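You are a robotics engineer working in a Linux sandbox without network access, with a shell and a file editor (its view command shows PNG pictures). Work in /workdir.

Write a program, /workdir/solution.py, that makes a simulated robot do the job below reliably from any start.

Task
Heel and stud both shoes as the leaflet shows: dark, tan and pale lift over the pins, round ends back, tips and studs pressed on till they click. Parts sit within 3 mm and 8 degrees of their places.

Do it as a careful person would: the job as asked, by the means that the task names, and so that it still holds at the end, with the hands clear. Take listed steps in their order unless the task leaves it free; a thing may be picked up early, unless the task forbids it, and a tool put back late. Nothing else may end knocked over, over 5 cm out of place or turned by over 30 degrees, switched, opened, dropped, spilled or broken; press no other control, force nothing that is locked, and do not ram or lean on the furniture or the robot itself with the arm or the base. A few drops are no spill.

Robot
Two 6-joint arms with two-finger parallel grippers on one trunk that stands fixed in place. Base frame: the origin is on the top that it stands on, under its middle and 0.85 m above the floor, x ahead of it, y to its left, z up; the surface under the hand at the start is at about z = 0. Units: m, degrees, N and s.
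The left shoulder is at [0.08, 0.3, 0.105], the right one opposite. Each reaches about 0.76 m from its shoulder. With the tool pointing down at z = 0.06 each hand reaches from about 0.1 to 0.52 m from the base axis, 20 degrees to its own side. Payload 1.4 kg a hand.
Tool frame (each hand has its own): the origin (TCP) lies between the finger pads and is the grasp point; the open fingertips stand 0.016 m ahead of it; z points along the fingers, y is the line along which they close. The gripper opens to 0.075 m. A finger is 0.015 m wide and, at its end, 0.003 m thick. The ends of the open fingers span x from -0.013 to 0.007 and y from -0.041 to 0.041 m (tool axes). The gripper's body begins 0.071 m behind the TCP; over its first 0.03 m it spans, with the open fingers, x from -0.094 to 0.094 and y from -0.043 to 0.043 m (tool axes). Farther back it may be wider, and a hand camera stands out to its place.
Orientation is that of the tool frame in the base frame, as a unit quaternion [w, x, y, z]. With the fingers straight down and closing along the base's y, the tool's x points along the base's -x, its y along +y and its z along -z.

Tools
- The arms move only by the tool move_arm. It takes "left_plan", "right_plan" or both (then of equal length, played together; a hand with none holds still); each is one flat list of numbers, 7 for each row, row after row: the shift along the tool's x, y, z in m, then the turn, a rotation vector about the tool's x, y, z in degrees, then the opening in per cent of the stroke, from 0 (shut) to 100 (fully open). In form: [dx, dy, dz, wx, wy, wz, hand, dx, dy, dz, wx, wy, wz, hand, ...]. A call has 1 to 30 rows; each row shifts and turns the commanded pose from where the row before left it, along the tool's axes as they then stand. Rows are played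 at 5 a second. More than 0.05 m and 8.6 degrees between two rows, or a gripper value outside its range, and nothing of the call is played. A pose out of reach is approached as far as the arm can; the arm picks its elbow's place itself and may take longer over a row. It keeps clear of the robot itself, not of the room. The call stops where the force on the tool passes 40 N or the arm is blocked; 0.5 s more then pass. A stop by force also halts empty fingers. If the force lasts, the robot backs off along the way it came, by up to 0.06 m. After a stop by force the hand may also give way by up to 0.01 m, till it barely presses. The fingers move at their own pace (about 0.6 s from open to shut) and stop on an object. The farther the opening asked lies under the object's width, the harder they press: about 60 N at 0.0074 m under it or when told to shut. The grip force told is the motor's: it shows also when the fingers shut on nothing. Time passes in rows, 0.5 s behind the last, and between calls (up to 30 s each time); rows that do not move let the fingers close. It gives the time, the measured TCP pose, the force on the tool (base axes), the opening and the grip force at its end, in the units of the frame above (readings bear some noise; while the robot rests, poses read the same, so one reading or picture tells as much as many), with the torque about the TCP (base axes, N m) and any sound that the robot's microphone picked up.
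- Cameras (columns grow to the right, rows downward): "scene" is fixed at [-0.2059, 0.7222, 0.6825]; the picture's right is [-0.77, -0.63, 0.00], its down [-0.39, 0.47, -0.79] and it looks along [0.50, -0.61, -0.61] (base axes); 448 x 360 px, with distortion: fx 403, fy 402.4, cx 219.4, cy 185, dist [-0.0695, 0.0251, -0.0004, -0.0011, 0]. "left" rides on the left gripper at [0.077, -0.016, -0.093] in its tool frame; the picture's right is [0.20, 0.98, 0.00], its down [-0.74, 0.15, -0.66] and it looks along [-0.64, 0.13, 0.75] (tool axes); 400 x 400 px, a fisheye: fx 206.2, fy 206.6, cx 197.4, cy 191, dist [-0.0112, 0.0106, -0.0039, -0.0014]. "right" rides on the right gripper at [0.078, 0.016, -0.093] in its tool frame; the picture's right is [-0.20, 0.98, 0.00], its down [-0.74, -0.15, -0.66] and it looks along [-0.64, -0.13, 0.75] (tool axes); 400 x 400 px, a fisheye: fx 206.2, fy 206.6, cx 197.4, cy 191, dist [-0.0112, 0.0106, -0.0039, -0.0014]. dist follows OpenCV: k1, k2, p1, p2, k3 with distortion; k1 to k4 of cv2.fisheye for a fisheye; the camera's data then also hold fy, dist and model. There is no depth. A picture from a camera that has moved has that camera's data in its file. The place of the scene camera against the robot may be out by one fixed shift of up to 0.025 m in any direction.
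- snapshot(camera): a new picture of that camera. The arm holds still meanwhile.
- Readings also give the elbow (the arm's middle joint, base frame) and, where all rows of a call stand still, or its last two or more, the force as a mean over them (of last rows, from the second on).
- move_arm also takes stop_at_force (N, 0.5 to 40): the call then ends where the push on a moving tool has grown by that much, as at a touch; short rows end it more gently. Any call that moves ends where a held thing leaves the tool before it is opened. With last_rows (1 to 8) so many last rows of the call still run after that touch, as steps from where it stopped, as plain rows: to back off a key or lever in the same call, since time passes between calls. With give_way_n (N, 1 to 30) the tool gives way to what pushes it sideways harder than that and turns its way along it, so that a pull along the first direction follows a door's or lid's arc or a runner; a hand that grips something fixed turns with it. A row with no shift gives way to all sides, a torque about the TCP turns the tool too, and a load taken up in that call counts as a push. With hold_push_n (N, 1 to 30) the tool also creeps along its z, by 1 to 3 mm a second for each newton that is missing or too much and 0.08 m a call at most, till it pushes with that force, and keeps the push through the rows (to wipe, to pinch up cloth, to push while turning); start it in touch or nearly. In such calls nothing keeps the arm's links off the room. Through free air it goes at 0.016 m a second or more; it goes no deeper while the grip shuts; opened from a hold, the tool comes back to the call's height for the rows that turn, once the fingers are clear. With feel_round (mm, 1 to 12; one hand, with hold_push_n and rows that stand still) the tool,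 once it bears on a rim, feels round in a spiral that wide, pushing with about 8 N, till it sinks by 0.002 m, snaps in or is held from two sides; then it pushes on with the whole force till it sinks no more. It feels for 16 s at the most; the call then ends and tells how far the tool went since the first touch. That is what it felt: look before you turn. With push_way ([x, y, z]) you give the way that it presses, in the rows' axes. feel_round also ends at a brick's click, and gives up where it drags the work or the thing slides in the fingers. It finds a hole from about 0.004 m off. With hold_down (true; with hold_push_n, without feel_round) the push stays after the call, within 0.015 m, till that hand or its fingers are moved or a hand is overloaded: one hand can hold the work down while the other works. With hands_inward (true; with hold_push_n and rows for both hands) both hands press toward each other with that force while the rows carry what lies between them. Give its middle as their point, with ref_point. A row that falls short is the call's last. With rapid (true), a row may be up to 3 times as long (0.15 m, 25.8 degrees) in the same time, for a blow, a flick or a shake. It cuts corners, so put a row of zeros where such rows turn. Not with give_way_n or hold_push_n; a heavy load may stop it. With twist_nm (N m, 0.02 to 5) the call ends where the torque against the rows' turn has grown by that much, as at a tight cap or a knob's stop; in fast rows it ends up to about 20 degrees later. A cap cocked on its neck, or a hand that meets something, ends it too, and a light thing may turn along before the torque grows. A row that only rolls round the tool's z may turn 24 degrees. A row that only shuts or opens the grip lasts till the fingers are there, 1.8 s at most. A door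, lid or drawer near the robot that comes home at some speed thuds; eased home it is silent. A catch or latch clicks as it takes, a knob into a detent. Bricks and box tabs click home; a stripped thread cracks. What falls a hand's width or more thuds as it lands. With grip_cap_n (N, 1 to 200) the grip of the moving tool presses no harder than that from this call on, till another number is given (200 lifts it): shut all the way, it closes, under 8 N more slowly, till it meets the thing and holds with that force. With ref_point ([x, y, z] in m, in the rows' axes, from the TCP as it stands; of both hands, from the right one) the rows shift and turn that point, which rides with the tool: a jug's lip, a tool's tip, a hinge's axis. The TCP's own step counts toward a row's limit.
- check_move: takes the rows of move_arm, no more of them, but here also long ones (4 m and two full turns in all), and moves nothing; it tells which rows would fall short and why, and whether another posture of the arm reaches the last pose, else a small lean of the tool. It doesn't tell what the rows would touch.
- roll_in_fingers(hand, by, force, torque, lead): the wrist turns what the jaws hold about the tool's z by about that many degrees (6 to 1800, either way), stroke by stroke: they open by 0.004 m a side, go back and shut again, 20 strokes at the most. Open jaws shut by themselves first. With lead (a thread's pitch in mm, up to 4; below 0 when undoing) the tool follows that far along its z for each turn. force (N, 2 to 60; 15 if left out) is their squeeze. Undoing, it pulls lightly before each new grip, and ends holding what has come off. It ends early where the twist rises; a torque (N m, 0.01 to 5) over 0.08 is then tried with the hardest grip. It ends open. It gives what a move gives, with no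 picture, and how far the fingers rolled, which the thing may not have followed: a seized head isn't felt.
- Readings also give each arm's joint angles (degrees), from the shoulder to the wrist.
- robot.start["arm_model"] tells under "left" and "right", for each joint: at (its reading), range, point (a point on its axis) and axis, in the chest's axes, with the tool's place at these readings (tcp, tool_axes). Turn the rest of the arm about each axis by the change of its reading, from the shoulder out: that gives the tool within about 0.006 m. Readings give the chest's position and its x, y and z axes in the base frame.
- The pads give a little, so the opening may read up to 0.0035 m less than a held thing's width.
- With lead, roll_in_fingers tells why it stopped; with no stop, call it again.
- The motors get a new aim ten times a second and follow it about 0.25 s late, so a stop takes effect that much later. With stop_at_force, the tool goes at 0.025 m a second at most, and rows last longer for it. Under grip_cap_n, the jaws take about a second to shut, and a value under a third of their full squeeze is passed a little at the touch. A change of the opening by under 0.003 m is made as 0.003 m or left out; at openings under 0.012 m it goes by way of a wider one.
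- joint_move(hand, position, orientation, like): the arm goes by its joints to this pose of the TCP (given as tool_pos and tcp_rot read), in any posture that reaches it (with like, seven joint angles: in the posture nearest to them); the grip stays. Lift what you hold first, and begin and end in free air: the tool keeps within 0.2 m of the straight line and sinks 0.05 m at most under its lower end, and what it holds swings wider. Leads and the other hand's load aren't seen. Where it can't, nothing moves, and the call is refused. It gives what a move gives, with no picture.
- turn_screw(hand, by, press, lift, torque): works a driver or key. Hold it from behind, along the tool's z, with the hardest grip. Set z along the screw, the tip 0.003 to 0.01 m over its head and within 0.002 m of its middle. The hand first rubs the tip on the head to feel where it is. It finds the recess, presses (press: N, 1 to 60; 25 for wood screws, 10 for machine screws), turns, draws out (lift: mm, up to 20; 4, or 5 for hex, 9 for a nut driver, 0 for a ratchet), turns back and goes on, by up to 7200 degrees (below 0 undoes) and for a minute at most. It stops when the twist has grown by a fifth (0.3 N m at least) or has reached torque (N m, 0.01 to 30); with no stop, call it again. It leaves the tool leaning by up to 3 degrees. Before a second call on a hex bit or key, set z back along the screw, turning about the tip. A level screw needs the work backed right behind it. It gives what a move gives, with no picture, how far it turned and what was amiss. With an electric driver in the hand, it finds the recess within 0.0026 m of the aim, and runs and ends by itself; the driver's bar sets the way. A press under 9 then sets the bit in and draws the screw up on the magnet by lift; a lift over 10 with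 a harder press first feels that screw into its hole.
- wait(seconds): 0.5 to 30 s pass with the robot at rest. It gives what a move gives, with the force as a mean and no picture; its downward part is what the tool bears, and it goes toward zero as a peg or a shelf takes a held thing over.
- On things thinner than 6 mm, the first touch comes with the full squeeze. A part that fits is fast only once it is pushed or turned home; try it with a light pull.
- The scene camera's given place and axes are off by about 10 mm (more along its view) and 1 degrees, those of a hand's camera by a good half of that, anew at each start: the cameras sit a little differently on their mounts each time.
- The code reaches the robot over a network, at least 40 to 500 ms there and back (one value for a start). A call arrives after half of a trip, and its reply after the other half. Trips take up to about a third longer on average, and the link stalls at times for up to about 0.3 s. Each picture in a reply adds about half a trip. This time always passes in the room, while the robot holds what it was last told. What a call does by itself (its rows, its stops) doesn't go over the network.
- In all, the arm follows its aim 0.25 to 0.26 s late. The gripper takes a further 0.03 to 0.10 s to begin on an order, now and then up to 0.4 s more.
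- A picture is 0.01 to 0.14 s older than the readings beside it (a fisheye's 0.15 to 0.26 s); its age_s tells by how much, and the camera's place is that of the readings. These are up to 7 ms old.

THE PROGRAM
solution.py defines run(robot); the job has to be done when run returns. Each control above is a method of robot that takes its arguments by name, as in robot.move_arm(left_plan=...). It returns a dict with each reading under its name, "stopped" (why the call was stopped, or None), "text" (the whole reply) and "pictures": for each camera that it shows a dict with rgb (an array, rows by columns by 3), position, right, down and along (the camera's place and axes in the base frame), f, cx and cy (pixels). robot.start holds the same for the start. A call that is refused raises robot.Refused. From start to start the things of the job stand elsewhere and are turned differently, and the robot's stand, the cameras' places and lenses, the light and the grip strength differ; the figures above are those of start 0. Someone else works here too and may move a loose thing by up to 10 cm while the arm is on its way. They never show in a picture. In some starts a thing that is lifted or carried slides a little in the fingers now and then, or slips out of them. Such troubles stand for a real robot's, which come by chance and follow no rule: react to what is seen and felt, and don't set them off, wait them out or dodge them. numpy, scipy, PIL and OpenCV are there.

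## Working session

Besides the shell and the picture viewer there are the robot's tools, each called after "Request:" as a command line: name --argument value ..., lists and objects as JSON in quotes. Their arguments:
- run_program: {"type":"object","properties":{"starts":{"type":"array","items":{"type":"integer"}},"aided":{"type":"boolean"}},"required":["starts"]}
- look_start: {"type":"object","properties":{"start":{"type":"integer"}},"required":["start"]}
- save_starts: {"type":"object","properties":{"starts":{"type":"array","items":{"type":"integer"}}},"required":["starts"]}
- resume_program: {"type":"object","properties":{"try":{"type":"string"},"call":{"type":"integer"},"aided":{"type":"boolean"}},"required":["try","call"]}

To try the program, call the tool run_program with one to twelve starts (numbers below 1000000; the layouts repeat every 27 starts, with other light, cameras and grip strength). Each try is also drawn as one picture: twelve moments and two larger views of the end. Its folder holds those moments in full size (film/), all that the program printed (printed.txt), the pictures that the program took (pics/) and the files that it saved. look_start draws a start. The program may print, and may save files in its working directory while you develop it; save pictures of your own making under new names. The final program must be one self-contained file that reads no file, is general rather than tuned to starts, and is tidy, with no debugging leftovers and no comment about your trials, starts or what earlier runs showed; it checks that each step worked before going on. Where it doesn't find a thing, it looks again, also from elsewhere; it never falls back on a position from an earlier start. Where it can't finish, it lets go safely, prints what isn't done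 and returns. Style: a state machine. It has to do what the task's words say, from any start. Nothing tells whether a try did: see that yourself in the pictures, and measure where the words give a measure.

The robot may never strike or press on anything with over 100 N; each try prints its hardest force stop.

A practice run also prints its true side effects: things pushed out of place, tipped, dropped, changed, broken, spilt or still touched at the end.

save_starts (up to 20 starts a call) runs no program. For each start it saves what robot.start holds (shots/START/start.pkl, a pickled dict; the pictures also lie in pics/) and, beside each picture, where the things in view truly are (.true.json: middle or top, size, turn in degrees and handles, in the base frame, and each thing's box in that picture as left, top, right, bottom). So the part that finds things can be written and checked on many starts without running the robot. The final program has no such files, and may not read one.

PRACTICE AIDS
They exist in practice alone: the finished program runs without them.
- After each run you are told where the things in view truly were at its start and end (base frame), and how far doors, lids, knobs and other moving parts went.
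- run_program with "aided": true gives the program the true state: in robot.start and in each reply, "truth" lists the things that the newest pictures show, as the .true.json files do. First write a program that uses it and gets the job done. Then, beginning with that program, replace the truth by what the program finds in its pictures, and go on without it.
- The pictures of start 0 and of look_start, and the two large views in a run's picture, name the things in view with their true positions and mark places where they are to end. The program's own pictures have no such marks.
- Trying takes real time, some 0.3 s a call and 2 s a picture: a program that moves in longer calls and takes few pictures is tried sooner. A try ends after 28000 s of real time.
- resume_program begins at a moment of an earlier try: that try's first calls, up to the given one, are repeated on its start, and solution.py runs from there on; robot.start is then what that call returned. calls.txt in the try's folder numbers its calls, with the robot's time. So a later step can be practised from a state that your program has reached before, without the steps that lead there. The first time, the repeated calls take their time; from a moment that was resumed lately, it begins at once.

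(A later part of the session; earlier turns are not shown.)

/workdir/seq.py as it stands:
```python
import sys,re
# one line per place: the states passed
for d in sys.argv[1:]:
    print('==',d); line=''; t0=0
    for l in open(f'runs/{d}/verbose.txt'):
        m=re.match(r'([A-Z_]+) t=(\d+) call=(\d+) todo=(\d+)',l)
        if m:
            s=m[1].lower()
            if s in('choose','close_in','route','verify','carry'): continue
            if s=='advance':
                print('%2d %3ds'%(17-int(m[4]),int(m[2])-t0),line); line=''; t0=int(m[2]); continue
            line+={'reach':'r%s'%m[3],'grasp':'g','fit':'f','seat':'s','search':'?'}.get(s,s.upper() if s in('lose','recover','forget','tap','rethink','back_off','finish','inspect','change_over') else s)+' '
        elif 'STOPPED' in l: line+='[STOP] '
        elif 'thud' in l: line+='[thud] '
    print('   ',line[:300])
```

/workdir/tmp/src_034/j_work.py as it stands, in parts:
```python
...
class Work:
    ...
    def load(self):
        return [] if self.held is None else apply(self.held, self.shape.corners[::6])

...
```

Request:
run_program --starts '[36,57,133,124,140,141,143,146,149,153,155,158]' --aided true

```text
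start 36: the program ran to its end; ended at 957 s after 808 calls; force stops 0; side effects: none; picture: runs/034_start36/film.png
truly, at the start (base frame, m): shoe jack middle [0.228, 0.058, 0.07], turned -90.0 degrees; dark heel lift middle [0.181, 0.397, 0.012], turned -141.0 degrees; tan heel lift middle [0.306, 0.353, 0.013], turned -136.0 degrees; pale heel lift middle [0.396, 0.363, 0.013], turned -90.0 degrees; dark heel lift middle [0.31, 0.268, 0.013], turned -90.0 degrees; tan heel lift middle [0.394, 0.268, 0.013], turned -90.0 degrees; pale heel lift middle [0.228, 0.268, 0.013], turned -90.0 degrees; rubber heel tip middle [0.267, 0.458, 0.013], turned -90.0 degrees; sole stud middle [0.164, -0.172, 0.008], turned -97.0 degrees; sole stud middle [0.164, -0.212, 0.008], turned -162.0 degrees; rubber heel tip middle [0.367, 0.443, 0.013], turned 44.0 degrees; sole stud middle [0.344, -0.212, 0.009], turned 87.0 degrees; sole stud middle [0.317, -0.15, 0.008], turned -52.0 degrees; sole stud middle [0.357, -0.38, 0.008], turned -71.0 degrees; sole stud middle [0.359, -0.169, 0.008], turned 126.0 degrees; label printer print button middle [0.54, -0.305, 0.07], slid to -0.0 (shut 0.0, open 0.002)
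truly, at the end (base frame, m): shoe jack middle [0.228, 0.058, 0.07], turned -90.0 degrees; dark heel lift middle [0.138, -0.041, 0.11], turned -90.0 degrees; tan heel lift middle [0.139, -0.042, 0.12], turned -90.0 degrees; pale heel lift middle [0.142, 0.158, 0.13], turned -90.0 degrees; dark heel lift middle [0.141, 0.158, 0.11], turned -91.0 degrees; tan heel lift middle [0.141, 0.158, 0.12], turned -91.0 degrees; pale heel lift middle [0.14, -0.042, 0.13], turned -90.0 degrees; rubber heel tip middle [0.141, -0.042, 0.14], turned -90.0 degrees; sole stud middle [0.293, -0.025, 0.137], turned -52.0 degrees; sole stud middle [0.251, -0.022, 0.137], turned -116.0 degrees; sole stud middle [0.251, -0.064, 0.137], turned -177.0 degrees; sole stud middle [0.293, -0.061, 0.137], turned 140.0 degrees; rubber heel tip middle [0.143, 0.158, 0.14], turned -89.0 degrees; sole stud middle [0.252, 0.136, 0.137], turned -125.0 degrees; sole stud middle [0.295, 0.175, 0.137], turned -19.0 degrees; sole stud middle [0.294, 0.139, 0.137], turned 9.0 degrees
truly, parts that move: label printer print button slides from 0 (shut) to 2 (open) mm: -0 at the start, -0 to -0 on the way, -0 at the end; label printer power switch turns from -7 (shut) to 7 (open) degrees: -7 at the start, -7 to -7 on the way, -7 at the end; eyelet press ram slides from 0 (shut) to 22 (open) mm: -0 at the start, -0 to -0 on the way, -0 at the end; parcel scale tare button slides from 0 (shut) to 2 (open) mm: -0 at the start, -0 to -0 on the way, -0 at the end
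Both shoes are heeled and studded.
real 1545 robot 957 cpu 125 {'rethink': 1, 'grasp': 26, 'turn': 10, 'fit': 18, 'tap': 4, 'change_over': 1}

start 57: the program ran to its end; ended at 1099 s after 933 calls; force stops 0; side effects: none; picture: runs/034_start57/film.png
truly, at the start (base frame, m): shoe jack middle [0.235, 0.058, 0.07], turned -90.0 degrees; dark heel lift middle [0.15, 0.358, 0.009], turned -165.0 degrees; tan heel lift middle [0.308, 0.369, 0.013], turned -92.0 degrees; pale heel lift middle [0.389, 0.383, 0.013], turned -64.0 degrees; dark heel lift middle [0.303, 0.274, 0.013], turned -92.0 degrees; tan heel lift middle [0.388, 0.271, 0.013], turned -92.0 degrees; pale heel lift middle [0.227, 0.258, 0.013], turned 103.0 degrees; rubber heel tip middle [0.165, 0.468, 0.009], turned -51.0 degrees; sole stud middle [0.221, -0.153, 0.008], turned -109.0 degrees; sole stud middle [0.157, -0.198, 0.008], turned 151.0 degrees; sole stud middle [0.26, -0.191, 0.016], turned -154.0 degrees; sole stud middle [0.22, -0.133, 0.008], turned 87.0 degrees; rubber heel tip middle [0.307, 0.466, 0.013], turned 60.0 degrees; sole stud middle [0.372, -0.153, 0.008], turned -114.0 degrees; sole stud middle [0.342, -0.328, 0.008], turned -68.0 degrees; sole stud middle [0.25, -0.353, 0.016], turned 111.0 degrees
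truly, at the end (base frame, m): shoe jack middle [0.235, 0.058, 0.07], turned -90.0 degrees; dark heel lift middle [0.146, -0.042, 0.11], turned -90.0 degrees; tan heel lift middle [0.147, -0.042, 0.12], turned -89.0 degrees; pale heel lift middle [0.148, 0.158, 0.13], turned -90.0 degrees; dark heel lift middle [0.146, 0.158, 0.11], turned -89.0 degrees; tan heel lift middle [0.148, 0.158, 0.12], turned -89.0 degrees; pale heel lift middle [0.148, -0.042, 0.13], turned -90.0 degrees; rubber heel tip middle [0.149, -0.042, 0.14], turned -90.0 degrees; sole stud middle [0.259, -0.063, 0.137], turned -49.0 degrees; sole stud middle [0.301, -0.06, 0.137], turned -179.0 degrees; sole stud middle [0.301, 0.176, 0.137], turned -122.0 degrees; sole stud middle [0.301, 0.14, 0.137], turned 92.0 degrees; rubber heel tip middle [0.149, 0.158, 0.14], turned -90.0 degrees; sole stud middle [0.301, -0.024, 0.137], turned -97.0 degrees; sole stud middle [0.259, -0.021, 0.137], turned -9.0 degrees; sole stud middle [0.259, 0.137, 0.137], turned -155.0 degrees
Both shoes are heeled and studded.
real 1658 robot 1099 cpu 143 {'search': 7, 'rethink': 4, 'back_off': 2, 'forget': 1, 'grasp': 22, 'turn': 6, 'fit': 17, 'tap': 1, 'change_over': 1}

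start 133: the program ran to its end; ended at 1026 s after 791 calls; force stops 0; side effects: none; picture: runs/034_start133/film.png
truly, at the start (base frame, m): shoe jack middle [0.285, 0.058, 0.07], turned -90.0 degrees; dark heel lift middle [0.174, 0.276, 0.005], turned -122.0 degrees; tan heel lift middle [0.224, 0.477, 0.011], turned -140.0 degrees; pale heel lift middle [0.445, 0.363, 0.013], turned -90.0 degrees; dark heel lift middle [0.359, 0.268, 0.013], turned -90.0 degrees; tan heel lift middle [0.444, 0.268, 0.013], turned -90.0 degrees; pale heel lift middle [0.313, 0.379, 0.013], turned 34.0 degrees; rubber heel tip middle [0.317, 0.458, 0.013], turned -90.0 degrees; sole stud middle [0.276, -0.136, 0.008], turned -137.0 degrees; sole stud middle [0.309, -0.261, 0.016], turned 86.0 degrees; sole stud middle [0.391, -0.403, 0.008], turned -82.0 degrees; rubber heel tip middle [0.407, 0.458, 0.013], turned -90.0 degrees; sole stud middle [0.212, -0.134, 0.008], turned 20.0 degrees; sole stud middle [0.416, -0.293, 0.008], turned 117.0 degrees; sole stud middle [0.305, -0.36, 0.016], turned -176.0 degrees; heel board middle [0.36, 0.363, 0.004], turned -90.0 degrees
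truly, at the end (base frame, m): shoe jack middle [0.285, 0.058, 0.07], turned -90.0 degrees; dark heel lift middle [0.197, -0.042, 0.11], turned -88.0 degrees; tan heel lift middle [0.198, -0.042, 0.12], turned -88.0 degrees; pale heel lift middle [0.199, -0.042, 0.13], turned -88.0 degrees; dark heel lift middle [0.196, 0.158, 0.11], turned -91.0 degrees; tan heel lift middle [0.198, 0.158, 0.12], turned -90.0 degrees; pale heel lift middle [0.198, 0.158, 0.13], turned -90.0 degrees; rubber heel tip middle [0.199, -0.042, 0.14], turned -89.0 degrees; sole stud middle [0.351, -0.06, 0.137], turned -58.0 degrees; sole stud middle [0.351, 0.176, 0.137], turned 137.0 degrees; rubber heel tip middle [0.199, 0.158, 0.14], turned -88.0 degrees; sole stud middle [0.309, 0.137, 0.137], turned 13.0 degrees; sole stud middle [0.351, 0.14, 0.137], turned 158.0 degrees; sole stud middle [0.351, -0.024, 0.137], turned 165.0 degrees; sole stud middle [0.309, 0.179, 0.137], turned -95.0 degrees; stud board middle [0.305, -0.272, 0.009], turned -90.0 degrees
truly, parts that move: eyelet press ram slides from 0 (shut) to 22 (open) mm: -0 at the start, -0 to -0 on the way, -0 at the end; label printer print button slides from 0 (shut) to 2 (open) mm: -0 at the start, -0 to -0 on the way, -0 at the end; label printer power switch turns from -7 (shut) to 7 (open) degrees: -7 at the start, -7 to -7 on the way, -7 at the end; parcel scale tare button slides from 0 (shut) to 2 (open) mm: -0 at the start, -0 to -0 on the way, -0 at the end
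Both shoes are heeled and studded.
real 1588 robot 1026 cpu 114 {'rethink': 1, 'forget': 1, 'grasp': 24, 'turn': 8, 'fit': 17, 'tap': 2, 'recover': 1, 'change_over': 1}

start 124: the program ran to its end; ended at 1301 s after 854 calls; force stops 0; side effects: none; picture: runs/034_start124/film.png
truly, at the start (base frame, m): shoe jack middle [0.235, 0.058, 0.07], turned -90.0 degrees; dark heel lift middle [0.177, 0.457, 0.012], turned 58.0 degrees; tan heel lift middle [0.311, 0.363, 0.013], turned -90.0 degrees; pale heel lift middle [0.396, 0.363, 0.013], turned -90.0 degrees; dark heel lift middle [0.31, 0.268, 0.013], turned -90.0 degrees; tan heel lift middle [0.394, 0.268, 0.013], turned -90.0 degrees; pale heel lift middle [0.228, 0.268, 0.013], turned -90.0 degrees; rubber heel tip middle [0.267, 0.458, 0.013], turned -90.0 degrees; sole stud middle [0.163, -0.225, 0.008], turned 88.0 degrees; sole stud middle [0.167, -0.18, 0.008], turned -147.0 degrees; sole stud middle [0.181, -0.301, 0.008], turned -111.0 degrees; sole stud middle [0.348, -0.376, 0.008], turned -166.0 degrees; rubber heel tip middle [0.357, 0.458, 0.013], turned -90.0 degrees; sole stud middle [0.145, -0.246, 0.008], turned 21.0 degrees; sole stud middle [0.266, -0.147, 0.008], turned 33.0 degrees; sole stud middle [0.336, -0.168, 0.008], turned 5.0 degrees
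truly, at the end (base frame, m): shoe jack middle [0.235, 0.058, 0.07], turned -90.0 degrees; dark heel lift middle [0.146, -0.042, 0.11], turned -89.0 degrees; tan heel lift middle [0.147, -0.042, 0.12], turned -88.0 degrees; pale heel lift middle [0.149, 0.158, 0.13], turned -89.0 degrees; dark heel lift middle [0.146, 0.158, 0.11], turned -90.0 degrees; tan heel lift middle [0.147, 0.158, 0.12], turned -89.0 degrees; pale heel lift middle [0.149, -0.042, 0.13], turned -89.0 degrees; rubber heel tip middle [0.149, -0.042, 0.14], turned -90.0 degrees; sole stud middle [0.259, -0.063, 0.137], turned 148.0 degrees; sole stud middle [0.259, 0.137, 0.137], turned 22.0 degrees; sole stud middle [0.301, 0.176, 0.137], turned -85.0 degrees; rubber heel tip middle [0.149, 0.158, 0.14], turned -90.0 degrees; sole stud middle [0.259, 0.179, 0.137], turned 95.0 degrees; sole stud middle [0.301, 0.14, 0.137], turned -12.0 degrees; stud board middle [0.267, -0.279, 0.009], turned -93.0 degrees; heel board middle [0.31, 0.363, 0.004], turned -90.0 degrees
truly, parts that move: eyelet press ram slides from 0 (shut) to 22 (open) mm: -0 at the start, -0 to -0 on the way, -0 at the end; work table third drawer slides from 0 (shut) to 296 (open) mm: 0 at the start, 0 to 0 on the way, 0 at the end; parcel scale tare button slides from 0 (shut) to 2 (open) mm: -0 at the start, -0 to -0 on the way, -0 at the end; label printer power switch turns from -7 (shut) to 7 (open) degrees: -7 at the start, -7 to -7 on the way, -7 at the end
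Both shoes are heeled and studded.
real 1895 robot 1301 cpu 141 {'rethink': 2, 'grasp': 27, 'turn': 11, 'fit': 16, 'tap': 2, 'change_over': 1}

start 140: the program ran to its end; ended at 882 s after 711 calls; force stops 0; side effects: none; picture: runs/034_start140/film.png
truly, at the start (base frame, m): shoe jack middle [0.235, 0.058, 0.07], turned -90.0 degrees; tan heel lift middle [0.269, 0.388, 0.013], turned -16.0 degrees; pale heel lift middle [0.409, 0.362, 0.013], turned 1.0 degrees; dark heel lift middle [0.31, 0.268, 0.013], turned -90.0 degrees; tan heel lift middle [0.395, 0.268, 0.013], turned -90.0 degrees; pale heel lift middle [0.228, 0.268, 0.013], turned -90.0 degrees; rubber heel tip middle [0.267, 0.458, 0.013], turned -90.0 degrees; sole stud middle [0.264, -0.225, 0.016], turned 127.0 degrees; sole stud middle [0.185, -0.284, 0.016], turned -84.0 degrees; sole stud middle [0.299, -0.136, 0.008], turned 158.0 degrees; rubber heel tip middle [0.357, 0.458, 0.013], turned -90.0 degrees; sole stud middle [0.381, -0.251, 0.008], turned -112.0 degrees; sole stud middle [0.215, -0.132, 0.008], turned -10.0 degrees; sole stud middle [0.322, -0.324, 0.017], turned 86.0 degrees; sole stud middle [0.352, -0.173, 0.008], turned -89.0 degrees; shoe leaflet middle [0.55, 0.258, 0.133], turned -90.0 degrees
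truly, at the end (base frame, m): shoe jack middle [0.235, 0.058, 0.07], turned -90.0 degrees; dark heel lift middle [0.146, -0.042, 0.11], turned -90.0 degrees; tan heel lift middle [0.147, 0.158, 0.12], turned -89.0 degrees; pale heel lift middle [0.148, 0.158, 0.13], turned -88.0 degrees; dark heel lift middle [0.147, 0.158, 0.11], turned -89.0 degrees; tan heel lift middle [0.147, -0.042, 0.12], turned -90.0 degrees; pale heel lift middle [0.148, -0.043, 0.13], turned -90.0 degrees; rubber heel tip middle [0.149, -0.042, 0.14], turned -90.0 degrees; sole stud middle [0.301, 0.176, 0.137], turned 172.0 degrees; sole stud middle [0.259, -0.021, 0.137], turned 43.0 degrees; rubber heel tip middle [0.149, 0.158, 0.14], turned -90.0 degrees; sole stud middle [0.259, 0.179, 0.137], turned -52.0 degrees; sole stud middle [0.301, 0.14, 0.137], turned -4.0 degrees; sole stud middle [0.259, 0.137, 0.137], turned 128.0 degrees; sole stud middle [0.301, -0.024, 0.137], turned -72.0 degrees; heel board middle [0.31, 0.363, 0.004], turned -90.0 degrees
truly, parts that move: label printer print button slides from 0 (shut) to 2 (open) mm: -0 at the start, -0 to -0 on the way, -0 at the end; label printer power switch turns from -7 (shut) to 7 (open) degrees: -7 at the start, -7 to -7 on the way, -7 at the end; eyelet press ram slides from 0 (shut) to 22 (open) mm: -0 at the start, -0 to -0 on the way, -0 at the end; parcel scale tare button slides from 0 (shut) to 2 (open) mm: -0 at the start, -0 to -0 on the way, -0 at the end
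Both shoes are heeled and studded.
real 1350 robot 882 cpu 98 {'grasp': 23, 'turn': 7, 'fit': 17, 'tap': 1, 'change_over': 1}

start 141: the program ran to its end; ended at 1215 s after 919 calls; force stops 0; side effects: none; picture: runs/034_start141/film.png
truly, at the start (base frame, m): shoe jack middle [0.279, 0.045, 0.07], turned -92.0 degrees; dark heel lift middle [0.239, 0.28, 0.013], turned -144.0 degrees; tan heel lift middle [0.36, 0.363, 0.013], turned -90.0 degrees; pale heel lift middle [0.445, 0.363, 0.013], turned -90.0 degrees; dark heel lift middle [0.359, 0.268, 0.013], turned -90.0 degrees; tan heel lift middle [0.444, 0.268, 0.013], turned -90.0 degrees; pale heel lift middle [0.235, 0.471, 0.013], turned 140.0 degrees; rubber heel tip middle [0.317, 0.458, 0.013], turned -90.0 degrees; sole stud middle [0.27, -0.247, 0.02], turned -90.0 degrees; sole stud middle [0.301, -0.278, 0.016], turned 89.0 degrees; sole stud middle [0.408, -0.373, 0.008], turned 126.0 degrees; rubber heel tip middle [0.415, 0.453, 0.013], turned 4.0 degrees; sole stud middle [0.315, -0.41, 0.008], turned 153.0 degrees; sole stud middle [0.396, -0.322, 0.008], turned 62.0 degrees; sole stud middle [0.357, -0.405, 0.008], turned 21.0 degrees; sole stud middle [0.376, -0.154, 0.008], turned -42.0 degrees
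truly, at the end (base frame, m): shoe jack middle [0.279, 0.045, 0.07], turned -92.0 degrees; dark heel lift middle [0.186, -0.051, 0.11], turned -92.0 degrees; tan heel lift middle [0.188, -0.051, 0.12], turned -92.0 degrees; pale heel lift middle [0.197, 0.148, 0.13], turned -93.0 degrees; dark heel lift middle [0.194, 0.148, 0.11], turned -93.0 degrees; tan heel lift middle [0.195, 0.148, 0.12], turned -91.0 degrees; pale heel lift middle [0.188, -0.051, 0.13], turned -92.0 degrees; rubber heel tip middle [0.189, -0.052, 0.14], turned -92.0 degrees; sole stud middle [0.3, -0.035, 0.137], turned -140.0 degrees; sole stud middle [0.306, 0.123, 0.137], turned -42.0 degrees; sole stud middle [0.35, 0.16, 0.137], turned 143.0 degrees; sole stud middle [0.34, -0.076, 0.137], turned -151.0 degrees; rubber heel tip middle [0.197, 0.148, 0.14], turned -91.0 degrees; sole stud middle [0.298, -0.077, 0.138], turned 90.0 degrees; sole stud middle [0.308, 0.165, 0.137], turned 132.0 degrees; sole stud middle [0.342, -0.04, 0.137], turned 143.0 degrees
Both shoes are heeled and studded.
real 1829 robot 1215 cpu 139 {'search': 2, 'rethink': 4, 'back_off': 2, 'forget': 1, 'grasp': 25, 'turn': 9, 'fit': 20, 'tap': 2, 'change_over': 1}

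start 143: the program ran to its end; ended at 1212 s after 891 calls; force stops 0; side effects: none; picture: runs/034_start143/film.png
truly, at the start (base frame, m): shoe jack middle [0.235, 0.058, 0.07], turned -90.0 degrees; dark heel lift middle [0.197, 0.349, 0.013], turned 73.0 degrees; tan heel lift middle [0.31, 0.363, 0.013], turned -90.0 degrees; pale heel lift middle [0.395, 0.363, 0.013], turned -90.0 degrees; dark heel lift middle [0.309, 0.268, 0.013], turned -90.0 degrees; tan heel lift middle [0.394, 0.268, 0.013], turned -90.0 degrees; pale heel lift middle [0.228, 0.268, 0.013], turned -90.0 degrees; rubber heel tip middle [0.197, 0.476, 0.013], turned 145.0 degrees; sole stud middle [0.257, -0.214, 0.016], turned 52.0 degrees; sole stud middle [0.253, -0.298, 0.017], turned -92.0 degrees; sole stud middle [0.318, -0.391, 0.008], turned -121.0 degrees; rubber heel tip middle [0.357, 0.458, 0.013], turned -90.0 degrees; sole stud middle [0.373, -0.398, 0.008], turned -19.0 degrees; sole stud middle [0.343, -0.193, 0.008], turned -113.0 degrees; label printer print button middle [0.54, -0.305, 0.07], slid to -0.0 (shut 0.0, open 0.002); shoe leaflet middle [0.55, 0.258, 0.133], turned -90.0 degrees
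truly, at the end (base frame, m): shoe jack middle [0.235, 0.058, 0.07], turned -90.0 degrees; dark heel lift middle [0.146, 0.158, 0.11], turned -90.0 degrees; tan heel lift middle [0.147, -0.042, 0.12], turned -89.0 degrees; pale heel lift middle [0.148, 0.158, 0.13], turned -89.0 degrees; dark heel lift middle [0.146, -0.042, 0.11], turned -88.0 degrees; tan heel lift middle [0.147, 0.158, 0.12], turned -89.0 degrees; pale heel lift middle [0.149, -0.042, 0.13], turned -89.0 degrees; rubber heel tip middle [0.149, 0.158, 0.14], turned -90.0 degrees; sole stud middle [0.301, 0.14, 0.137], turned 96.0 degrees; sole stud middle [0.301, -0.024, 0.137], turned -14.0 degrees; sole stud middle [0.259, -0.063, 0.138], turned 98.0 degrees; sole stud middle [0.301, 0.176, 0.137], turned -39.0 degrees; rubber heel tip middle [0.149, -0.042, 0.14], turned -90.0 degrees; sole stud middle [0.259, 0.179, 0.137], turned -63.0 degrees; heel board middle [0.31, 0.363, 0.004], turned -90.0 degrees; stud board middle [0.255, -0.272, 0.009], turned -91.0 degrees
truly, parts that move: label printer print button slides from 0 (shut) to 2 (open) mm: -0 at the start, -0 to -0 on the way, -0 at the end; eyelet press ram slides from 0 (shut) to 22 (open) mm: -0 at the start, -0 to -0 on the way, -0 at the end; label printer power switch turns from -7 (shut) to 7 (open) degrees: -7 at the start, -7 to -7 on the way, -7 at the end
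Both shoes are heeled and studded.
real 1842 robot 1212 cpu 136 {'rethink': 1, 'grasp': 25, 'turn': 9, 'fit': 22, 'tap': 3, 'change_over': 1}

start 146: the program ran to its end; ended at 837 s after 751 calls; force stops 0; side effects: none; picture: runs/034_start146/film.png
truly, at the start (base frame, m): shoe jack middle [0.235, 0.058, 0.07], turned -90.0 degrees; dark heel lift middle [0.191, 0.349, 0.013], turned 23.0 degrees; tan heel lift middle [0.285, 0.349, 0.013], turned -68.0 degrees; pale heel lift middle [0.396, 0.363, 0.013], turned -90.0 degrees; dark heel lift middle [0.31, 0.268, 0.013], turned -90.0 degrees; tan heel lift middle [0.395, 0.268, 0.013], turned -90.0 degrees; pale heel lift middle [0.233, 0.255, 0.013], turned 15.0 degrees; rubber heel tip middle [0.267, 0.458, 0.013], turned -90.0 degrees; sole stud middle [0.243, -0.194, 0.015], turned 141.0 degrees; sole stud middle [0.262, -0.258, 0.016], turned 151.0 degrees; sole stud middle [0.358, -0.364, 0.008], turned -4.0 degrees; rubber heel tip middle [0.357, 0.458, 0.013], turned -90.0 degrees; sole stud middle [0.326, -0.32, 0.016], turned -7.0 degrees; sole stud middle [0.325, -0.15, 0.008], turned 3.0 degrees; sole stud middle [0.371, -0.318, 0.008], turned -123.0 degrees; sole stud middle [0.256, -0.358, 0.016], turned -25.0 degrees
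truly, at the end (base frame, m): shoe jack middle [0.235, 0.058, 0.07], turned -90.0 degrees; dark heel lift middle [0.146, -0.042, 0.11], turned -90.0 degrees; tan heel lift middle [0.147, 0.158, 0.12], turned -90.0 degrees; pale heel lift middle [0.148, 0.158, 0.13], turned -89.0 degrees; dark heel lift middle [0.146, 0.158, 0.11], turned -90.0 degrees; tan heel lift middle [0.147, -0.042, 0.12], turned -90.0 degrees; pale heel lift middle [0.149, -0.042, 0.13], turned -90.0 degrees; rubber heel tip middle [0.149, -0.042, 0.14], turned -90.0 degrees; sole stud middle [0.301, -0.06, 0.137], turned 18.0 degrees; sole stud middle [0.259, -0.021, 0.137], turned -149.0 degrees; sole stud middle [0.259, -0.063, 0.137], turned -92.0 degrees; sole stud middle [0.259, 0.137, 0.137], turned 80.0 degrees; rubber heel tip middle [0.149, 0.158, 0.14], turned -90.0 degrees; sole stud middle [0.259, 0.179, 0.137], turned 67.0 degrees; sole stud middle [0.301, 0.176, 0.137], turned 36.0 degrees; sole stud middle [0.301, 0.14, 0.137], turned -55.0 degrees
Both shoes are heeled and studded.
real 1317 robot 838 cpu 97 {'rethink': 1, 'back_off': 3, 'grasp': 22, 'turn': 6, 'fit': 17, 'tap': 2, 'change_over': 1}

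start 149: the program ran to its end; ended at 1055 s after 762 calls; force stops 0; side effects: none; picture: runs/034_start149/film.png
truly, at the start (base frame, m): shoe jack middle [0.229, 0.043, 0.07], turned -89.0 degrees; dark heel lift middle [0.187, 0.406, 0.013], turned 125.0 degrees; tan heel lift middle [0.299, 0.347, 0.013], turned -68.0 degrees; dark heel lift middle [0.305, 0.264, 0.013], turned -91.0 degrees; tan heel lift middle [0.39, 0.262, 0.013], turned -91.0 degrees; pale heel lift middle [0.212, 0.246, 0.013], turned 38.0 degrees; rubber heel tip middle [0.267, 0.455, 0.012], turned -91.0 degrees; sole stud middle [0.259, -0.296, 0.016], turned 83.0 degrees; sole stud middle [0.152, -0.199, 0.008], turned 42.0 degrees; sole stud middle [0.351, -0.246, 0.009], turned 89.0 degrees; rubber heel tip middle [0.34, 0.439, 0.013], turned 101.0 degrees; sole stud middle [0.366, -0.146, 0.008], turned 17.0 degrees; sole stud middle [0.259, -0.405, 0.008], turned 126.0 degrees; sole stud middle [0.35, -0.377, 0.008], turned -116.0 degrees; sole stud middle [0.383, -0.337, 0.008], turned -130.0 degrees; label printer print button middle [0.54, -0.305, 0.07], slid to -0.0 (shut 0.0, open 0.002)
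truly, at the end (base frame, m): shoe jack middle [0.228, 0.043, 0.07], turned -89.0 degrees; dark heel lift middle [0.142, -0.059, 0.11], turned -88.0 degrees; tan heel lift middle [0.138, 0.141, 0.12], turned -87.0 degrees; pale heel lift middle [0.14, 0.141, 0.13], turned -88.0 degrees; dark heel lift middle [0.137, 0.141, 0.11], turned -88.0 degrees; tan heel lift middle [0.143, -0.059, 0.12], turned -88.0 degrees; pale heel lift middle [0.144, -0.058, 0.13], turned -89.0 degrees; rubber heel tip middle [0.145, -0.059, 0.14], turned -88.0 degrees; sole stud middle [0.254, -0.035, 0.137], turned -152.0 degrees; sole stud middle [0.293, 0.127, 0.137], turned 162.0 degrees; sole stud middle [0.255, -0.077, 0.137], turned -174.0 degrees; sole stud middle [0.297, -0.073, 0.137], turned 163.0 degrees; rubber heel tip middle [0.141, 0.141, 0.14], turned -88.0 degrees; sole stud middle [0.296, -0.037, 0.137], turned 36.0 degrees; sole stud middle [0.251, 0.123, 0.137], turned -117.0 degrees; sole stud middle [0.25, 0.165, 0.137], turned -31.0 degrees
truly, parts that move: label printer print button slides from 0 (shut) to 2 (open) mm: -0 at the start, -0 to -0 on the way, -0 at the end; eyelet press ram slides from 0 (shut) to 22 (open) mm: -0 at the start, -0 to -0 on the way, -0 at the end; label printer power switch turns from -7 (shut) to 7 (open) degrees: -7 at the start, -7 to -7 on the way, -7 at the end
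Both shoes are heeled and studded.
real 1600 robot 1055 cpu 122 {'rethink': 1, 'forget': 1, 'grasp': 24, 'turn': 8, 'fit': 17, 'tap': 2, 'change_over': 1}

start 153: the program ran to its end; ended at 1156 s after 794 calls; force stops 0; side effects: none; picture: runs/034_start153/film.png
truly, at the start (base frame, m): shoe jack middle [0.235, 0.058, 0.07], turned -90.0 degrees; dark heel lift middle [0.189, 0.35, 0.013], turned 32.0 degrees; tan heel lift middle [0.223, 0.25, 0.013], turned -80.0 degrees; pale heel lift middle [0.395, 0.363, 0.013], turned -90.0 degrees; dark heel lift middle [0.308, 0.282, 0.013], turned 0.0 degrees; tan heel lift middle [0.39, 0.288, 0.013], turned -177.0 degrees; pale heel lift middle [0.242, 0.469, 0.013], turned -100.0 degrees; rubber heel tip middle [0.134, 0.239, 0.005], turned 176.0 degrees; sole stud middle [0.161, -0.148, 0.008], turned 144.0 degrees; sole stud middle [0.151, -0.215, 0.008], turned -59.0 degrees; sole stud middle [0.354, -0.316, 0.008], turned 107.0 degrees; rubber heel tip middle [0.329, 0.466, 0.013], turned 179.0 degrees; sole stud middle [0.385, -0.367, 0.008], turned 37.0 degrees; sole stud middle [0.369, -0.233, 0.008], turned -173.0 degrees; sole stud middle [0.318, -0.156, 0.008], turned -133.0 degrees; sole stud middle [0.262, -0.158, 0.008], turned 21.0 degrees
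truly, at the end (base frame, m): shoe jack middle [0.235, 0.058, 0.07], turned -90.0 degrees; dark heel lift middle [0.146, -0.042, 0.11], turned -90.0 degrees; tan heel lift middle [0.147, -0.042, 0.12], turned -90.0 degrees; pale heel lift middle [0.148, 0.158, 0.13], turned -90.0 degrees; dark heel lift middle [0.147, 0.158, 0.11], turned -90.0 degrees; tan heel lift middle [0.147, 0.158, 0.12], turned -90.0 degrees; pale heel lift middle [0.148, -0.042, 0.13], turned -89.0 degrees; rubber heel tip middle [0.149, -0.042, 0.14], turned -90.0 degrees; sole stud middle [0.259, -0.021, 0.137], turned 21.0 degrees; sole stud middle [0.259, -0.063, 0.138], turned 42.0 degrees; sole stud middle [0.301, -0.06, 0.137], turned 18.0 degrees; sole stud middle [0.301, 0.176, 0.137], turned 176.0 degrees; rubber heel tip middle [0.149, 0.158, 0.14], turned -89.0 degrees; sole stud middle [0.259, 0.137, 0.137], turned 121.0 degrees; sole stud middle [0.301, 0.14, 0.137], turned -119.0 degrees; sole stud middle [0.259, 0.179, 0.137], turned -97.0 degrees
truly, parts that move: eyelet press ram slides from 0 (shut) to 22 (open) mm: -0 at the start, -0 to -0 on the way, -0 at the end; parcel scale tare button slides from 0 (shut) to 2 (open) mm: -0 at the start, -0 to -0 on the way, -0 at the end; label printer power switch turns from -7 (shut) to 7 (open) degrees: -7 at the start, -7 to -7 on the way, -7 at the end
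Both shoes are heeled and studded.
real 1675 robot 1156 cpu 125 {'forget': 1, 'grasp': 26, 'turn': 10, 'fit': 16, 'tap': 1, 'change_over': 1}

start 155: the program ran to its end; ended at 836 s after 591 calls; force stops 0; side effects: none; picture: runs/034_start155/film.png
truly, at the start (base frame, m): shoe jack middle [0.285, 0.058, 0.07], turned -90.0 degrees; dark heel lift middle [0.23, 0.357, 0.012], turned 69.0 degrees; tan heel lift middle [0.374, 0.377, 0.013], turned 80.0 degrees; pale heel lift middle [0.446, 0.363, 0.013], turned -90.0 degrees; dark heel lift middle [0.357, 0.287, 0.013], turned -73.0 degrees; tan heel lift middle [0.445, 0.268, 0.013], turned -90.0 degrees; pale heel lift middle [0.266, 0.255, 0.013], turned -171.0 degrees; rubber heel tip middle [0.317, 0.458, 0.013], turned -90.0 degrees; sole stud middle [0.27, -0.197, 0.02], turned -90.0 degrees; sole stud middle [0.236, -0.235, 0.016], turned -126.0 degrees; sole stud middle [0.27, -0.297, 0.02], turned -90.0 degrees; sole stud middle [0.307, -0.39, 0.008], turned -44.0 degrees; rubber heel tip middle [0.425, 0.462, 0.013], turned 88.0 degrees; sole stud middle [0.418, -0.242, 0.008], turned 160.0 degrees; sole stud middle [0.372, -0.337, 0.016], turned 92.0 degrees; sole stud middle [0.402, -0.289, 0.008], turned -128.0 degrees
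truly, at the end (base frame, m): shoe jack middle [0.285, 0.058, 0.07], turned -90.0 degrees; dark heel lift middle [0.197, 0.158, 0.11], turned -90.0 degrees; tan heel lift middle [0.197, 0.158, 0.12], turned -89.0 degrees; pale heel lift middle [0.198, 0.158, 0.13], turned -89.0 degrees; dark heel lift middle [0.196, -0.042, 0.11], turned -90.0 degrees; tan heel lift middle [0.197, -0.042, 0.12], turned -89.0 degrees; pale heel lift middle [0.198, -0.042, 0.13], turned -89.0 degrees; rubber heel tip middle [0.199, -0.042, 0.14], turned -89.0 degrees; sole stud middle [0.309, 0.137, 0.137], turned -60.0 degrees; sole stud middle [0.309, -0.021, 0.137], turned -24.0 degrees; sole stud middle [0.351, 0.14, 0.137], turned 31.0 degrees; rubber heel tip middle [0.199, 0.158, 0.14], turned -89.0 degrees; sole stud middle [0.309, 0.179, 0.137], turned -144.0 degrees; sole stud middle [0.351, 0.176, 0.137], turned 158.0 degrees; sole stud middle [0.351, -0.024, 0.137], turned -91.0 degrees; sole stud middle [0.351, -0.06, 0.137], turned 31.0 degrees
truly, parts that move: eyelet press ram slides from 0 (shut) to 22 (open) mm: -0 at the start, -0 to -0 on the way, -0 at the end
Both shoes are heeled and studded.
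real 1219 robot 836 cpu 67 {'grasp': 18, 'turn': 2, 'fit': 17, 'change_over': 1}

start 158: the program ran to its end; ended at 938 s after 658 calls; force stops 0; side effects: none; picture: runs/034_start158/film.png
truly, at the start (base frame, m): shoe jack middle [0.235, 0.058, 0.07], turned -90.0 degrees; dark heel lift middle [0.192, 0.399, 0.013], turned -2.0 degrees; tan heel lift middle [0.311, 0.363, 0.013], turned -90.0 degrees; pale heel lift middle [0.395, 0.363, 0.013], turned -90.0 degrees; dark heel lift middle [0.309, 0.268, 0.013], turned -90.0 degrees; tan heel lift middle [0.394, 0.268, 0.013], turned -90.0 degrees; pale heel lift middle [0.228, 0.268, 0.013], turned -90.0 degrees; rubber heel tip middle [0.281, 0.433, 0.013], turned -12.0 degrees; sole stud middle [0.254, -0.266, 0.016], turned -26.0 degrees; sole stud middle [0.189, -0.277, 0.017], turned -94.0 degrees; sole stud middle [0.369, -0.396, 0.008], turned -48.0 degrees; rubber heel tip middle [0.357, 0.458, 0.013], turned -90.0 degrees; sole stud middle [0.159, -0.408, 0.008], turned 80.0 degrees; sole stud middle [0.362, -0.283, 0.008], turned -34.0 degrees; sole stud middle [0.357, -0.221, 0.008], turned 60.0 degrees; label printer print button middle [0.54, -0.305, 0.07], slid to -0.0 (shut 0.0, open 0.002)
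truly, at the end (base frame, m): shoe jack middle [0.235, 0.058, 0.07], turned -90.0 degrees; dark heel lift middle [0.147, -0.042, 0.11], turned -90.0 degrees; tan heel lift middle [0.148, -0.043, 0.12], turned -90.0 degrees; pale heel lift middle [0.149, 0.157, 0.13], turned -90.0 degrees; dark heel lift middle [0.146, 0.158, 0.11], turned -89.0 degrees; tan heel lift middle [0.148, 0.158, 0.12], turned -90.0 degrees; pale heel lift middle [0.148, -0.043, 0.13], turned -90.0 degrees; rubber heel tip middle [0.149, 0.158, 0.14], turned -90.0 degrees; sole stud middle [0.301, 0.14, 0.137], turned 52.0 degrees; sole stud middle [0.259, -0.063, 0.137], turned 58.0 degrees; sole stud middle [0.259, 0.179, 0.137], turned 25.0 degrees; rubber heel tip middle [0.149, -0.042, 0.14], turned -90.0 degrees; sole stud middle [0.259, 0.137, 0.137], turned -101.0 degrees; sole stud middle [0.301, -0.06, 0.137], turned 159.0 degrees; sole stud middle [0.301, 0.176, 0.137], turned 117.0 degrees; heel board middle [0.31, 0.363, 0.004], turned -90.0 degrees
truly, parts that move: label printer print button slides from 0 (shut) to 2 (open) mm: -0 at the start, -0 to -0 on the way, -0 at the end; label printer power switch turns from -7 (shut) to 7 (open) degrees: -7 at the start, -7 to -7 on the way, -7 at the end; eyelet press ram slides from 0 (shut) to 22 (open) mm: -0 at the start, -0 to -0 on the way, -0 at the end; parcel scale tare button slides from 0 (shut) to 2 (open) mm: -0 at the start, -0 to -0 on the way, -0 at the end; work table second drawer slides from 0 (shut) to 296 (open) mm: 0 at the start, 0 to 0 on the way, 0 at the end
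Both shoes are heeled and studded.
real 1405 robot 938 cpu 103 {'grasp': 21, 'turn': 5, 'fit': 16, 'tap': 2, 'change_over': 1}
```

```bash
cd /workdir; diff -r src tmp/src_034 && echo same; ls runs/034_start141 | head; python3 seq.py 034_start141 034_start143 034_start153 | cut -c1-170
```

```text
same
calls.txt
film
film.png
log.pkl
pics
printed.txt
solution.py
verbose.txt
== 034_start141
 1  72s calibrate survey r29 g f s 
 2  61s r56 g turn r77 g f s 
 3  34s r106 g f s 
 4  53s r135 FORGET ? r144 g f s 
 5  35s r178 g f s 
 6  45s r209 g f s 
 7  39s r242 g f s 
 8  60s r274 g turn r295 g f s 
 9  94s CHANGE_OVER calibrate survey r356 g f s 
10 160s r391 g f miss f miss calibrate f miss f miss turn r481 g f s 
11  42s r511 g f s 
12  55s r541 g f s TAP 
13  42s r580 g f s 
14  78s r608 g turn r629 g f s 
15 153s r663 RETHINK r668 RETHINK r682 RETHINK r687 g turn r714 g turn r735 g f s TAP 
16 187s r775 BACK_OFF r784 BACK_OFF r793 RETHINK ? r805 g turn r826 g turn r853 g turn r880 g f s 
    FINISH 
== 034_start143
 1  82s calibrate survey r29 g f s 
 2  54s r57 g f miss f s 
 3  38s r102 g f s 
 4  53s r133 g f miss f s 
 5  33s r179 g f s 
 6  80s r206 g turn r227 g f miss f s 
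 7  50s r272 g f s 
 8 131s r303 g turn r325 g f miss f miss calibrate f miss f s 
 9  85s CHANGE_OVER calibrate survey r443 g f s 
10  45s r476 g f s 
11  44s r509 g f s 
12  45s r539 g f s 
13  86s r568 g turn r589 g f s TAP 
14 127s r628 g turn r649 g turn r670 g f s TAP 
15 138s r716 g turn r737 RETHINK r742 g turn r763 g f s TAP 
16 115s r803 g turn r830 g turn r853 g f s 
    FINISH 
== 034_start153
 1  78s calibrate survey r29 g f s 
 2  70s r58 g turn r79 g f s 
 3  69s r110 g turn r131 g f s 
 4  75s r158 g turn r182 g f s 
 5  36s r211 g f s 
 6  65s r238 g turn r259 g f s 
 7  71s r290 g turn r311 g f s 
 8  95s r340 g turn r362 g f s 
 9  90s CHANGE_OVER calibrate survey r430 g f s 
10  47s r463 g f s 
11  47s r494 g f s 
12  47s r527 g f s 
13  44s r556 g f s 
14  89s r587 g turn r608 g f s TAP 
15  75s r649 g turn r670 g f s 
16 153s r701 FORGET r706 g turn r736 g turn r759 g f s 
    FINISH 
```

```bash
cd /workdir && cat dev/hook.py | head -90
```

```text
# ======== practice hook
import pickle, time, traceback
np.set_printoptions(precision=1, suppress=True, linewidth=220)
LOG, OUT = [], open('verbose.txt', 'w')
def note(*a): print(*a, file=OUT, flush=True)
def strip(r):
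    if not isinstance(r, dict): return r
    r = dict(r)
    if r.get('pictures'): r['pictures'] = {k: dict(p, rgb=cv2.imencode('.png', np.asarray(p['rgb']))[1]) for k, p in r['pictures'].items()}
    return r
class Recorder:
    def __init__(s, robot): s.robot, s.start, s.Refused = robot, robot.start, robot.Refused; LOG.append(('start', {}, strip(robot.start))); s.truth = robot.start.get('truth') or []; s.clock = 0
    def __getattr__(s, name):
        def call(**kw):
            try: r = getattr(s.robot, name)(**kw)
            except s.robot.Refused as ex: LOG.append((name, kw, str(ex))); note('   REFUSED', name, ex); raise
            LOG.append((name, kw, strip(r))); s.truth = r.get('truth') or s.truth; s.clock = r.get('clock', s.clock)
            if r.get('stopped'): note('   STOPPED', name, r['stopped'])
            if r.get('heard'): note('   HEARD', r['heard'], 'call', len(LOG) - 1)
            return r
        return call
def wrap(cls, name, after, before=None):
    f = getattr(cls, name)
    def g(s, *a, **k):
        pre = before(s, *a, **k) if before else None
        try: r = f(s, *a, **k)
        except ValueError: note('   VALUEERROR', traceback.format_exc()[-700:]); print('VALUEERROR'); raise
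        after(s, r, pre, *a, **k); return r
    g.__name__ = name; setattr(cls, name, g)
def hook(robot):
    TJ = [x for x in robot.truth if 'jack' in x['name']]
    J = pose(rot(UP * (TJ[0]['yaw'] + 90)), [TJ[0]['centre'][0] * 1000, TJ[0]['centre'][1] * 1000, 0]) if TJ else None
    def true(w, shape, T):
        if J is None: return ''
        G = w.belief.thing(Belief.JACK) @ inv(J); c = apply(T, shape.middle - 3.5 * UP * (shape is STUD))
        xs = [x for x in robot.truth if shape.name.split()[0] in x['name']]
        if not xs: return 'no truth'
        x = min(xs, key=lambda x: length(apply(G, np.array(x['centre']) * 1000) - c)); e = c - apply(G, np.array(x['centre']) * 1000)
        return '| err %s tilt %.0f/%d' % (e, angle(T[:3, 2], UP), x['tilt']) + ('' if shape is STUD else ' dyaw %.0f' % wrapped(bearing(T[:3, 0]) - bearing(G[:3, 0]) - x['yaw'] - 90))
    F = []
    wrap(Sighting, '__init__', lambda s, r, p, *a, **k: F.append('%.2f/%d/h%d/s%.1f' % (s.share, s.count, s.holes, s.surprise)))
    wrap(Outline, '__init__', lambda s, r, p, *a, **k: F.append('o%d' % s.agreed))
    clear = lambda *a, **k: F.clear()
    wrap(Work, 'see_jack', lambda s, r, p, v: note('   jack', r, *F, '#%d' % (len(LOG) - 1), *([] if s.held is None else ['held at', (inv(s.target) @ s.arm.tool @ s.held)[:3, 3], true(s, s.part.shape, s.arm.tool @ s.held)])), clear)
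    wrap(Work, 'find_jack', lambda s, r, p, v: note('   find_jack', r, *F, s.belief.thing(Belief.JACK)[:3, 3]), clear)
    wrap(Work, 'take_stock', lambda s, r, p, v: note('   stock #%d' % (len(LOG) - 1), *['%s(%.0f,%.0f|%.0f)x%d%s' % (q.shape.name[:2], *q.middle[:2], angle(q.T[:3, 2], UP) if q.shape is STUD else bearing(q.T[:3, 0]), q.seen, '?' * (not q.plain) + '^' * (not q.low)) for q in s.bench.parts]))
    plan = Work.plan
    def noted(s, part, thorough=True):
        for c, g in plan(s, part, thorough):
            if thorough: note('   plan', part.shape.name, part.middle, '%.0f:%.0f/%.0f' % (c, *g))
            yield c, g
    Work.plan = noted
    wrap(Work, 'ways_down', lambda s, r, p, part, held: s.held is not None and note('   ways', ['%.0f:%s t%.0f' % (c, T[:3, 3], angle(S[:3, 2], UP)) for c, T, S in r[:2]]))
    for W in (HeelWork, StudWork):
        wrap(W, 'locate', lambda s, r, p, part, v: note('   locate', r, *F, '#%d' % (len(LOG) - 1), part.middle, 'off', (s.arm.tool - s.grip_pose(part, JOB.grip)[0])[:3, 3], true(s, part.shape, part.T)), clear)
        wrap(W, 'measure', lambda s, r, p, v: note('   measure', r, *F, '#%d' % (len(LOG) - 1), 'open %.1f' % s.arm.opening, s.held[:3, 3], 'slant %.0f' % StudWork.slant(s.held)), clear)
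        wrap(W, 'thread', lambda s, r, p, miss: note('   thread', r, miss, (inv(s.target) @ s.arm.tool @ s.held)[:3, 3], true(s, s.part.shape, s.arm.tool @ s.held)))
        wrap(W, 'in_place', lambda s, r, p, v: note('   in_place', r, *F, '#%d' % (len(LOG) - 1), true(s, s.shape, s.target)), clear)
    wrap(StudWork, 'settle', lambda s, r, p, part: note('   settle %.1f -> %.1f board %.0f' % (p, part.T[2, 3], s.bench.ground.beside(part.middle)[0])), lambda s, part: part.T[2, 3])
    Stopped.__init__ = lambda s, why: note('   RAISE', why)
    wrap(Bench, 'way_to', lambda s, r, p, T, *a, **k: (r is None or time.process_time() - p > 1.5) and note('   WAY', r and len(r), 'cpu %.1f' % (time.process_time() - p), s.arm.tool[:3, 3], T[:3, 3]), lambda *a, **k: time.process_time())
    wrap(Bench, 'park', lambda s, r, p, *a, **k: note('   PARK', s.arm.tool[:3, 3]))
    wrap(Arm, 'passes', lambda s, r, p, path: r or note('   NOPASS', LOG[-1][2]['text'][:130]))
    wrap(Work, 'way_in', lambda s, r, p, *a: r.any() and note('   way_in', r))
    wrap(HeelWork, 'askew', lambda s, r, p, v: note('   askew', *F, [(q.middle, true(s, q.shape, q.T)) for q in r]), clear)
    wrap(Arm, 'wobble', lambda s, r, p, *a: note('   wobble', a[1:], (s.tool - p)[:3, 3]), lambda s, *a: s.tool)
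    wrap(Arm, 'press', lambda s, r, p, *a: note('   press', a[1:], difference(s.tool, p), LOG[-2][2].get(s.side + '_force')), lambda s, *a: s.tool)
    for name in 'calibrate survey search choose reach rethink back_off forget close_in grasp route turn carry fit miss seat verify tap advance lose recover finish inspect change_over'.split():
        wrap(Job, name, lambda *a: None, lambda s, name=name: note('%s t=%.0f call=%d todo=%d' % (name.upper(), robot.clock, len(LOG) - 1, len(s.todo))) or STATES.append(name))
STATES = []
def run(robot):
    global JOB
    robot = Recorder(robot); t = time.time(); hook(robot); JOB = Job(robot)
    try: SETUP(JOB) if 'SETUP' in globals() else None; JOB.run()
    except Exception: print(traceback.format_exc()[-900:]); note(traceback.format_exc())
    finally:
        pickle.dump(LOG, open('log.pkl', 'wb'))
        print('real %.0f robot %.0f cpu %.0f' % (time.time() - t, robot.clock, time.process_time()), {k: STATES.count(k) for k in 'search rethink back_off forget grasp turn fit tap lose recover change_over'.split() if k in STATES})
```

```bash
cd /workdir && for r in 034_start141 034_start143 034_start153; do echo $r; grep -E "HEARD|^ADVANCE|^TAP|in_place" runs/$r/verbose.txt | tail -22 | cut -c1-130; done; python3 - <<'P'
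import pickle
for r in ('034_start141','034_start143','034_start153'):
    L=pickle.load(open(f'/workdir/runs/{r}/log.pkl','rb'))
    last={}
    for n,(name,kw,rep) in enumerate(L[-120:]):
        if isinstance(rep,dict) and rep.get('truth'):
            for x in rep['truth']:
                if 'sole stud' in x['name'] and x['centre'][2]>0.13:
                    last[(round(x['centre'][0],2),round(x['centre'][1],2))]=(x['centre'],x.get('tilt'),x.get('size'))
    print(r); 
    for k,v in last.items(): print('  ',v)
P
```

```text
034_start141
   in_place True o36 #541 | err [ 0.8  0.5 -0.4] tilt 0/0
ADVANCE t=695 call=541 todo=6
   in_place True o36 #571 | err [ 0.7 -0.1 -1.4] tilt 0/0
TAP t=739 call=571 todo=5
   HEARD snap call 577
   in_place True o36 #580 | err [ 0.7 -0.1 -0.4] tilt 0/0
ADVANCE t=750 call=580 todo=5
   HEARD snap call 603
   in_place True o34 #608 | err [ 1.1  0.9 -0.4] tilt 0/0
ADVANCE t=792 call=608 todo=4
   HEARD snap call 658
   in_place True o36 #663 | err [ 1.2  0.3 -0.4] tilt 0/0
ADVANCE t=870 call=663 todo=3
   in_place True o36 #765 | err [ 1.8  0.9 -1.4] tilt 0/0
TAP t=1010 call=765 todo=2
   HEARD snap call 772
   in_place True o36 #775 | err [ 1.8  0.9 -0.4] tilt 0/0
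ADVANCE t=1023 call=775 todo=2
   HEARD snap call 911
   HEARD pop call 912
   in_place True o36 #916 | err [ 1.8  0.4 -1.4] tilt 0/0
ADVANCE t=1210 call=916 todo=1
034_start143
   HEARD snap call 563
   in_place True o36 #568 | err [ 1.  -0.2 -0.4] tilt 0/0
ADVANCE t=740 call=568 todo=5
   in_place True o23 #619 | err [ 1.   0.2 -1.4] tilt 0/0
TAP t=814 call=619 todo=4
   HEARD snap call 625
   in_place True o36 #628 | err [ 1.   0.2 -0.4] tilt 0/0
ADVANCE t=826 call=628 todo=4
   in_place True o36 #707 | err [ 1.   0.2 -1.4] tilt 0/0
TAP t=941 call=707 todo=3
   HEARD snap call 713
   in_place True o36 #716 | err [ 1.   0.2 -0.4] tilt 0/0
ADVANCE t=953 call=716 todo=3
   in_place True o36 #793 | err [ 1.   0.2 -1.4] tilt 0/0
TAP t=1078 call=793 todo=2
   HEARD snap call 800
   in_place True o36 #803 | err [ 1.   0.2 -0.4] tilt 0/0
ADVANCE t=1091 call=803 todo=2
   HEARD snap call 882
   HEARD pop call 883
   in_place True o36 #887 | err [ 1.   0.2 -1.4] tilt 0/0
ADVANCE t=1206 call=887 todo=1
034_start153
ADVANCE t=696 call=494 todo=7
   HEARD snap call 522
   in_place True o36 #527 | err [ 1.  -0.2 -0.3] tilt 0/0
ADVANCE t=743 call=527 todo=6
   HEARD snap call 551
   in_place True o36 #556 | err [ 1.  -0.2 -0.3] tilt 0/0
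ADVANCE t=790 call=556 todo=5
   HEARD snap call 582
   in_place True o33 #587 | err [  -0.6 -163.9   -0.3] tilt 0/0
ADVANCE t=834 call=587 todo=4
   in_place True o36 #640 | err [ 1.   0.1 -1.4] tilt 0/0
TAP t=911 call=640 todo=3
   HEARD snap call 646
   in_place True o36 #649 | err [ 1.   0.1 -0.4] tilt 0/0
ADVANCE t=923 call=649 todo=3
   HEARD snap call 696
   in_place True o36 #701 | err [ 1.   0.1 -0.4] tilt 0/0
ADVANCE t=998 call=701 todo=2
   HEARD snap call 786
   HEARD pop call 787
   in_place True o36 #791 | err [ 1.   0.1 -1.4] tilt 0/0
ADVANCE t=1151 call=791 todo=1
034_start141
   ([0.306, 0.123, 0.137], 0, [0.018, 0.018, 0.016])
   ([0.35, 0.16, 0.137], 0, [0.018, 0.018, 0.016])
   ([0.34, -0.076, 0.137], 0, [0.018, 0.018, 0.016])
   ([0.308, 0.165, 0.137], 0, [0.018, 0.018, 0.016])
   ([0.342, -0.04, 0.137], 0, [0.018, 0.018, 0.016])
   ([0.348, 0.124, 0.137], 0, [0.018, 0.018, 0.016])
   ([0.298, -0.077, 0.138], 0, [0.018, 0.018, 0.016])
   ([0.3, -0.073, 0.143], 14, [0.018, 0.018, 0.016])
   ([0.3, -0.035, 0.137], 0, [0.018, 0.018, 0.016])
034_start143
   ([0.301, 0.14, 0.137], 0, [0.018, 0.018, 0.016])
   ([0.301, -0.024, 0.137], 0, [0.018, 0.018, 0.016])
   ([0.301, 0.176, 0.137], 0, [0.018, 0.018, 0.016])
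   ([0.259, 0.137, 0.137], 0, [0.018, 0.018, 0.016])
   ([0.259, 0.179, 0.137], 0, [0.018, 0.018, 0.016])
   ([0.301, -0.06, 0.137], 0, [0.018, 0.018, 0.016])
   ([0.259, -0.063, 0.138], 0, [0.018, 0.018, 0.016])
034_start153
   ([0.259, -0.021, 0.137], 0, [0.018, 0.018, 0.016])
   ([0.301, 0.176, 0.137], 0, [0.018, 0.018, 0.016])
   ([0.259, 0.137, 0.137], 0, [0.018, 0.018, 0.016])
   ([0.301, -0.06, 0.137], 0, [0.018, 0.018, 0.016])
   ([0.301, 0.14, 0.137], 0, [0.018, 0.018, 0.016])
   ([0.259, 0.179, 0.137], 0, [0.018, 0.018, 0.016])
   ([0.301, -0.024, 0.137], 0, [0.018, 0.018, 0.016])
   ([0.259, -0.063, 0.138], 0, [0.018, 0.018, 0.016])
   ([0.256, -0.066, 0.143], 16, [0.018, 0.018, 0.016])
```

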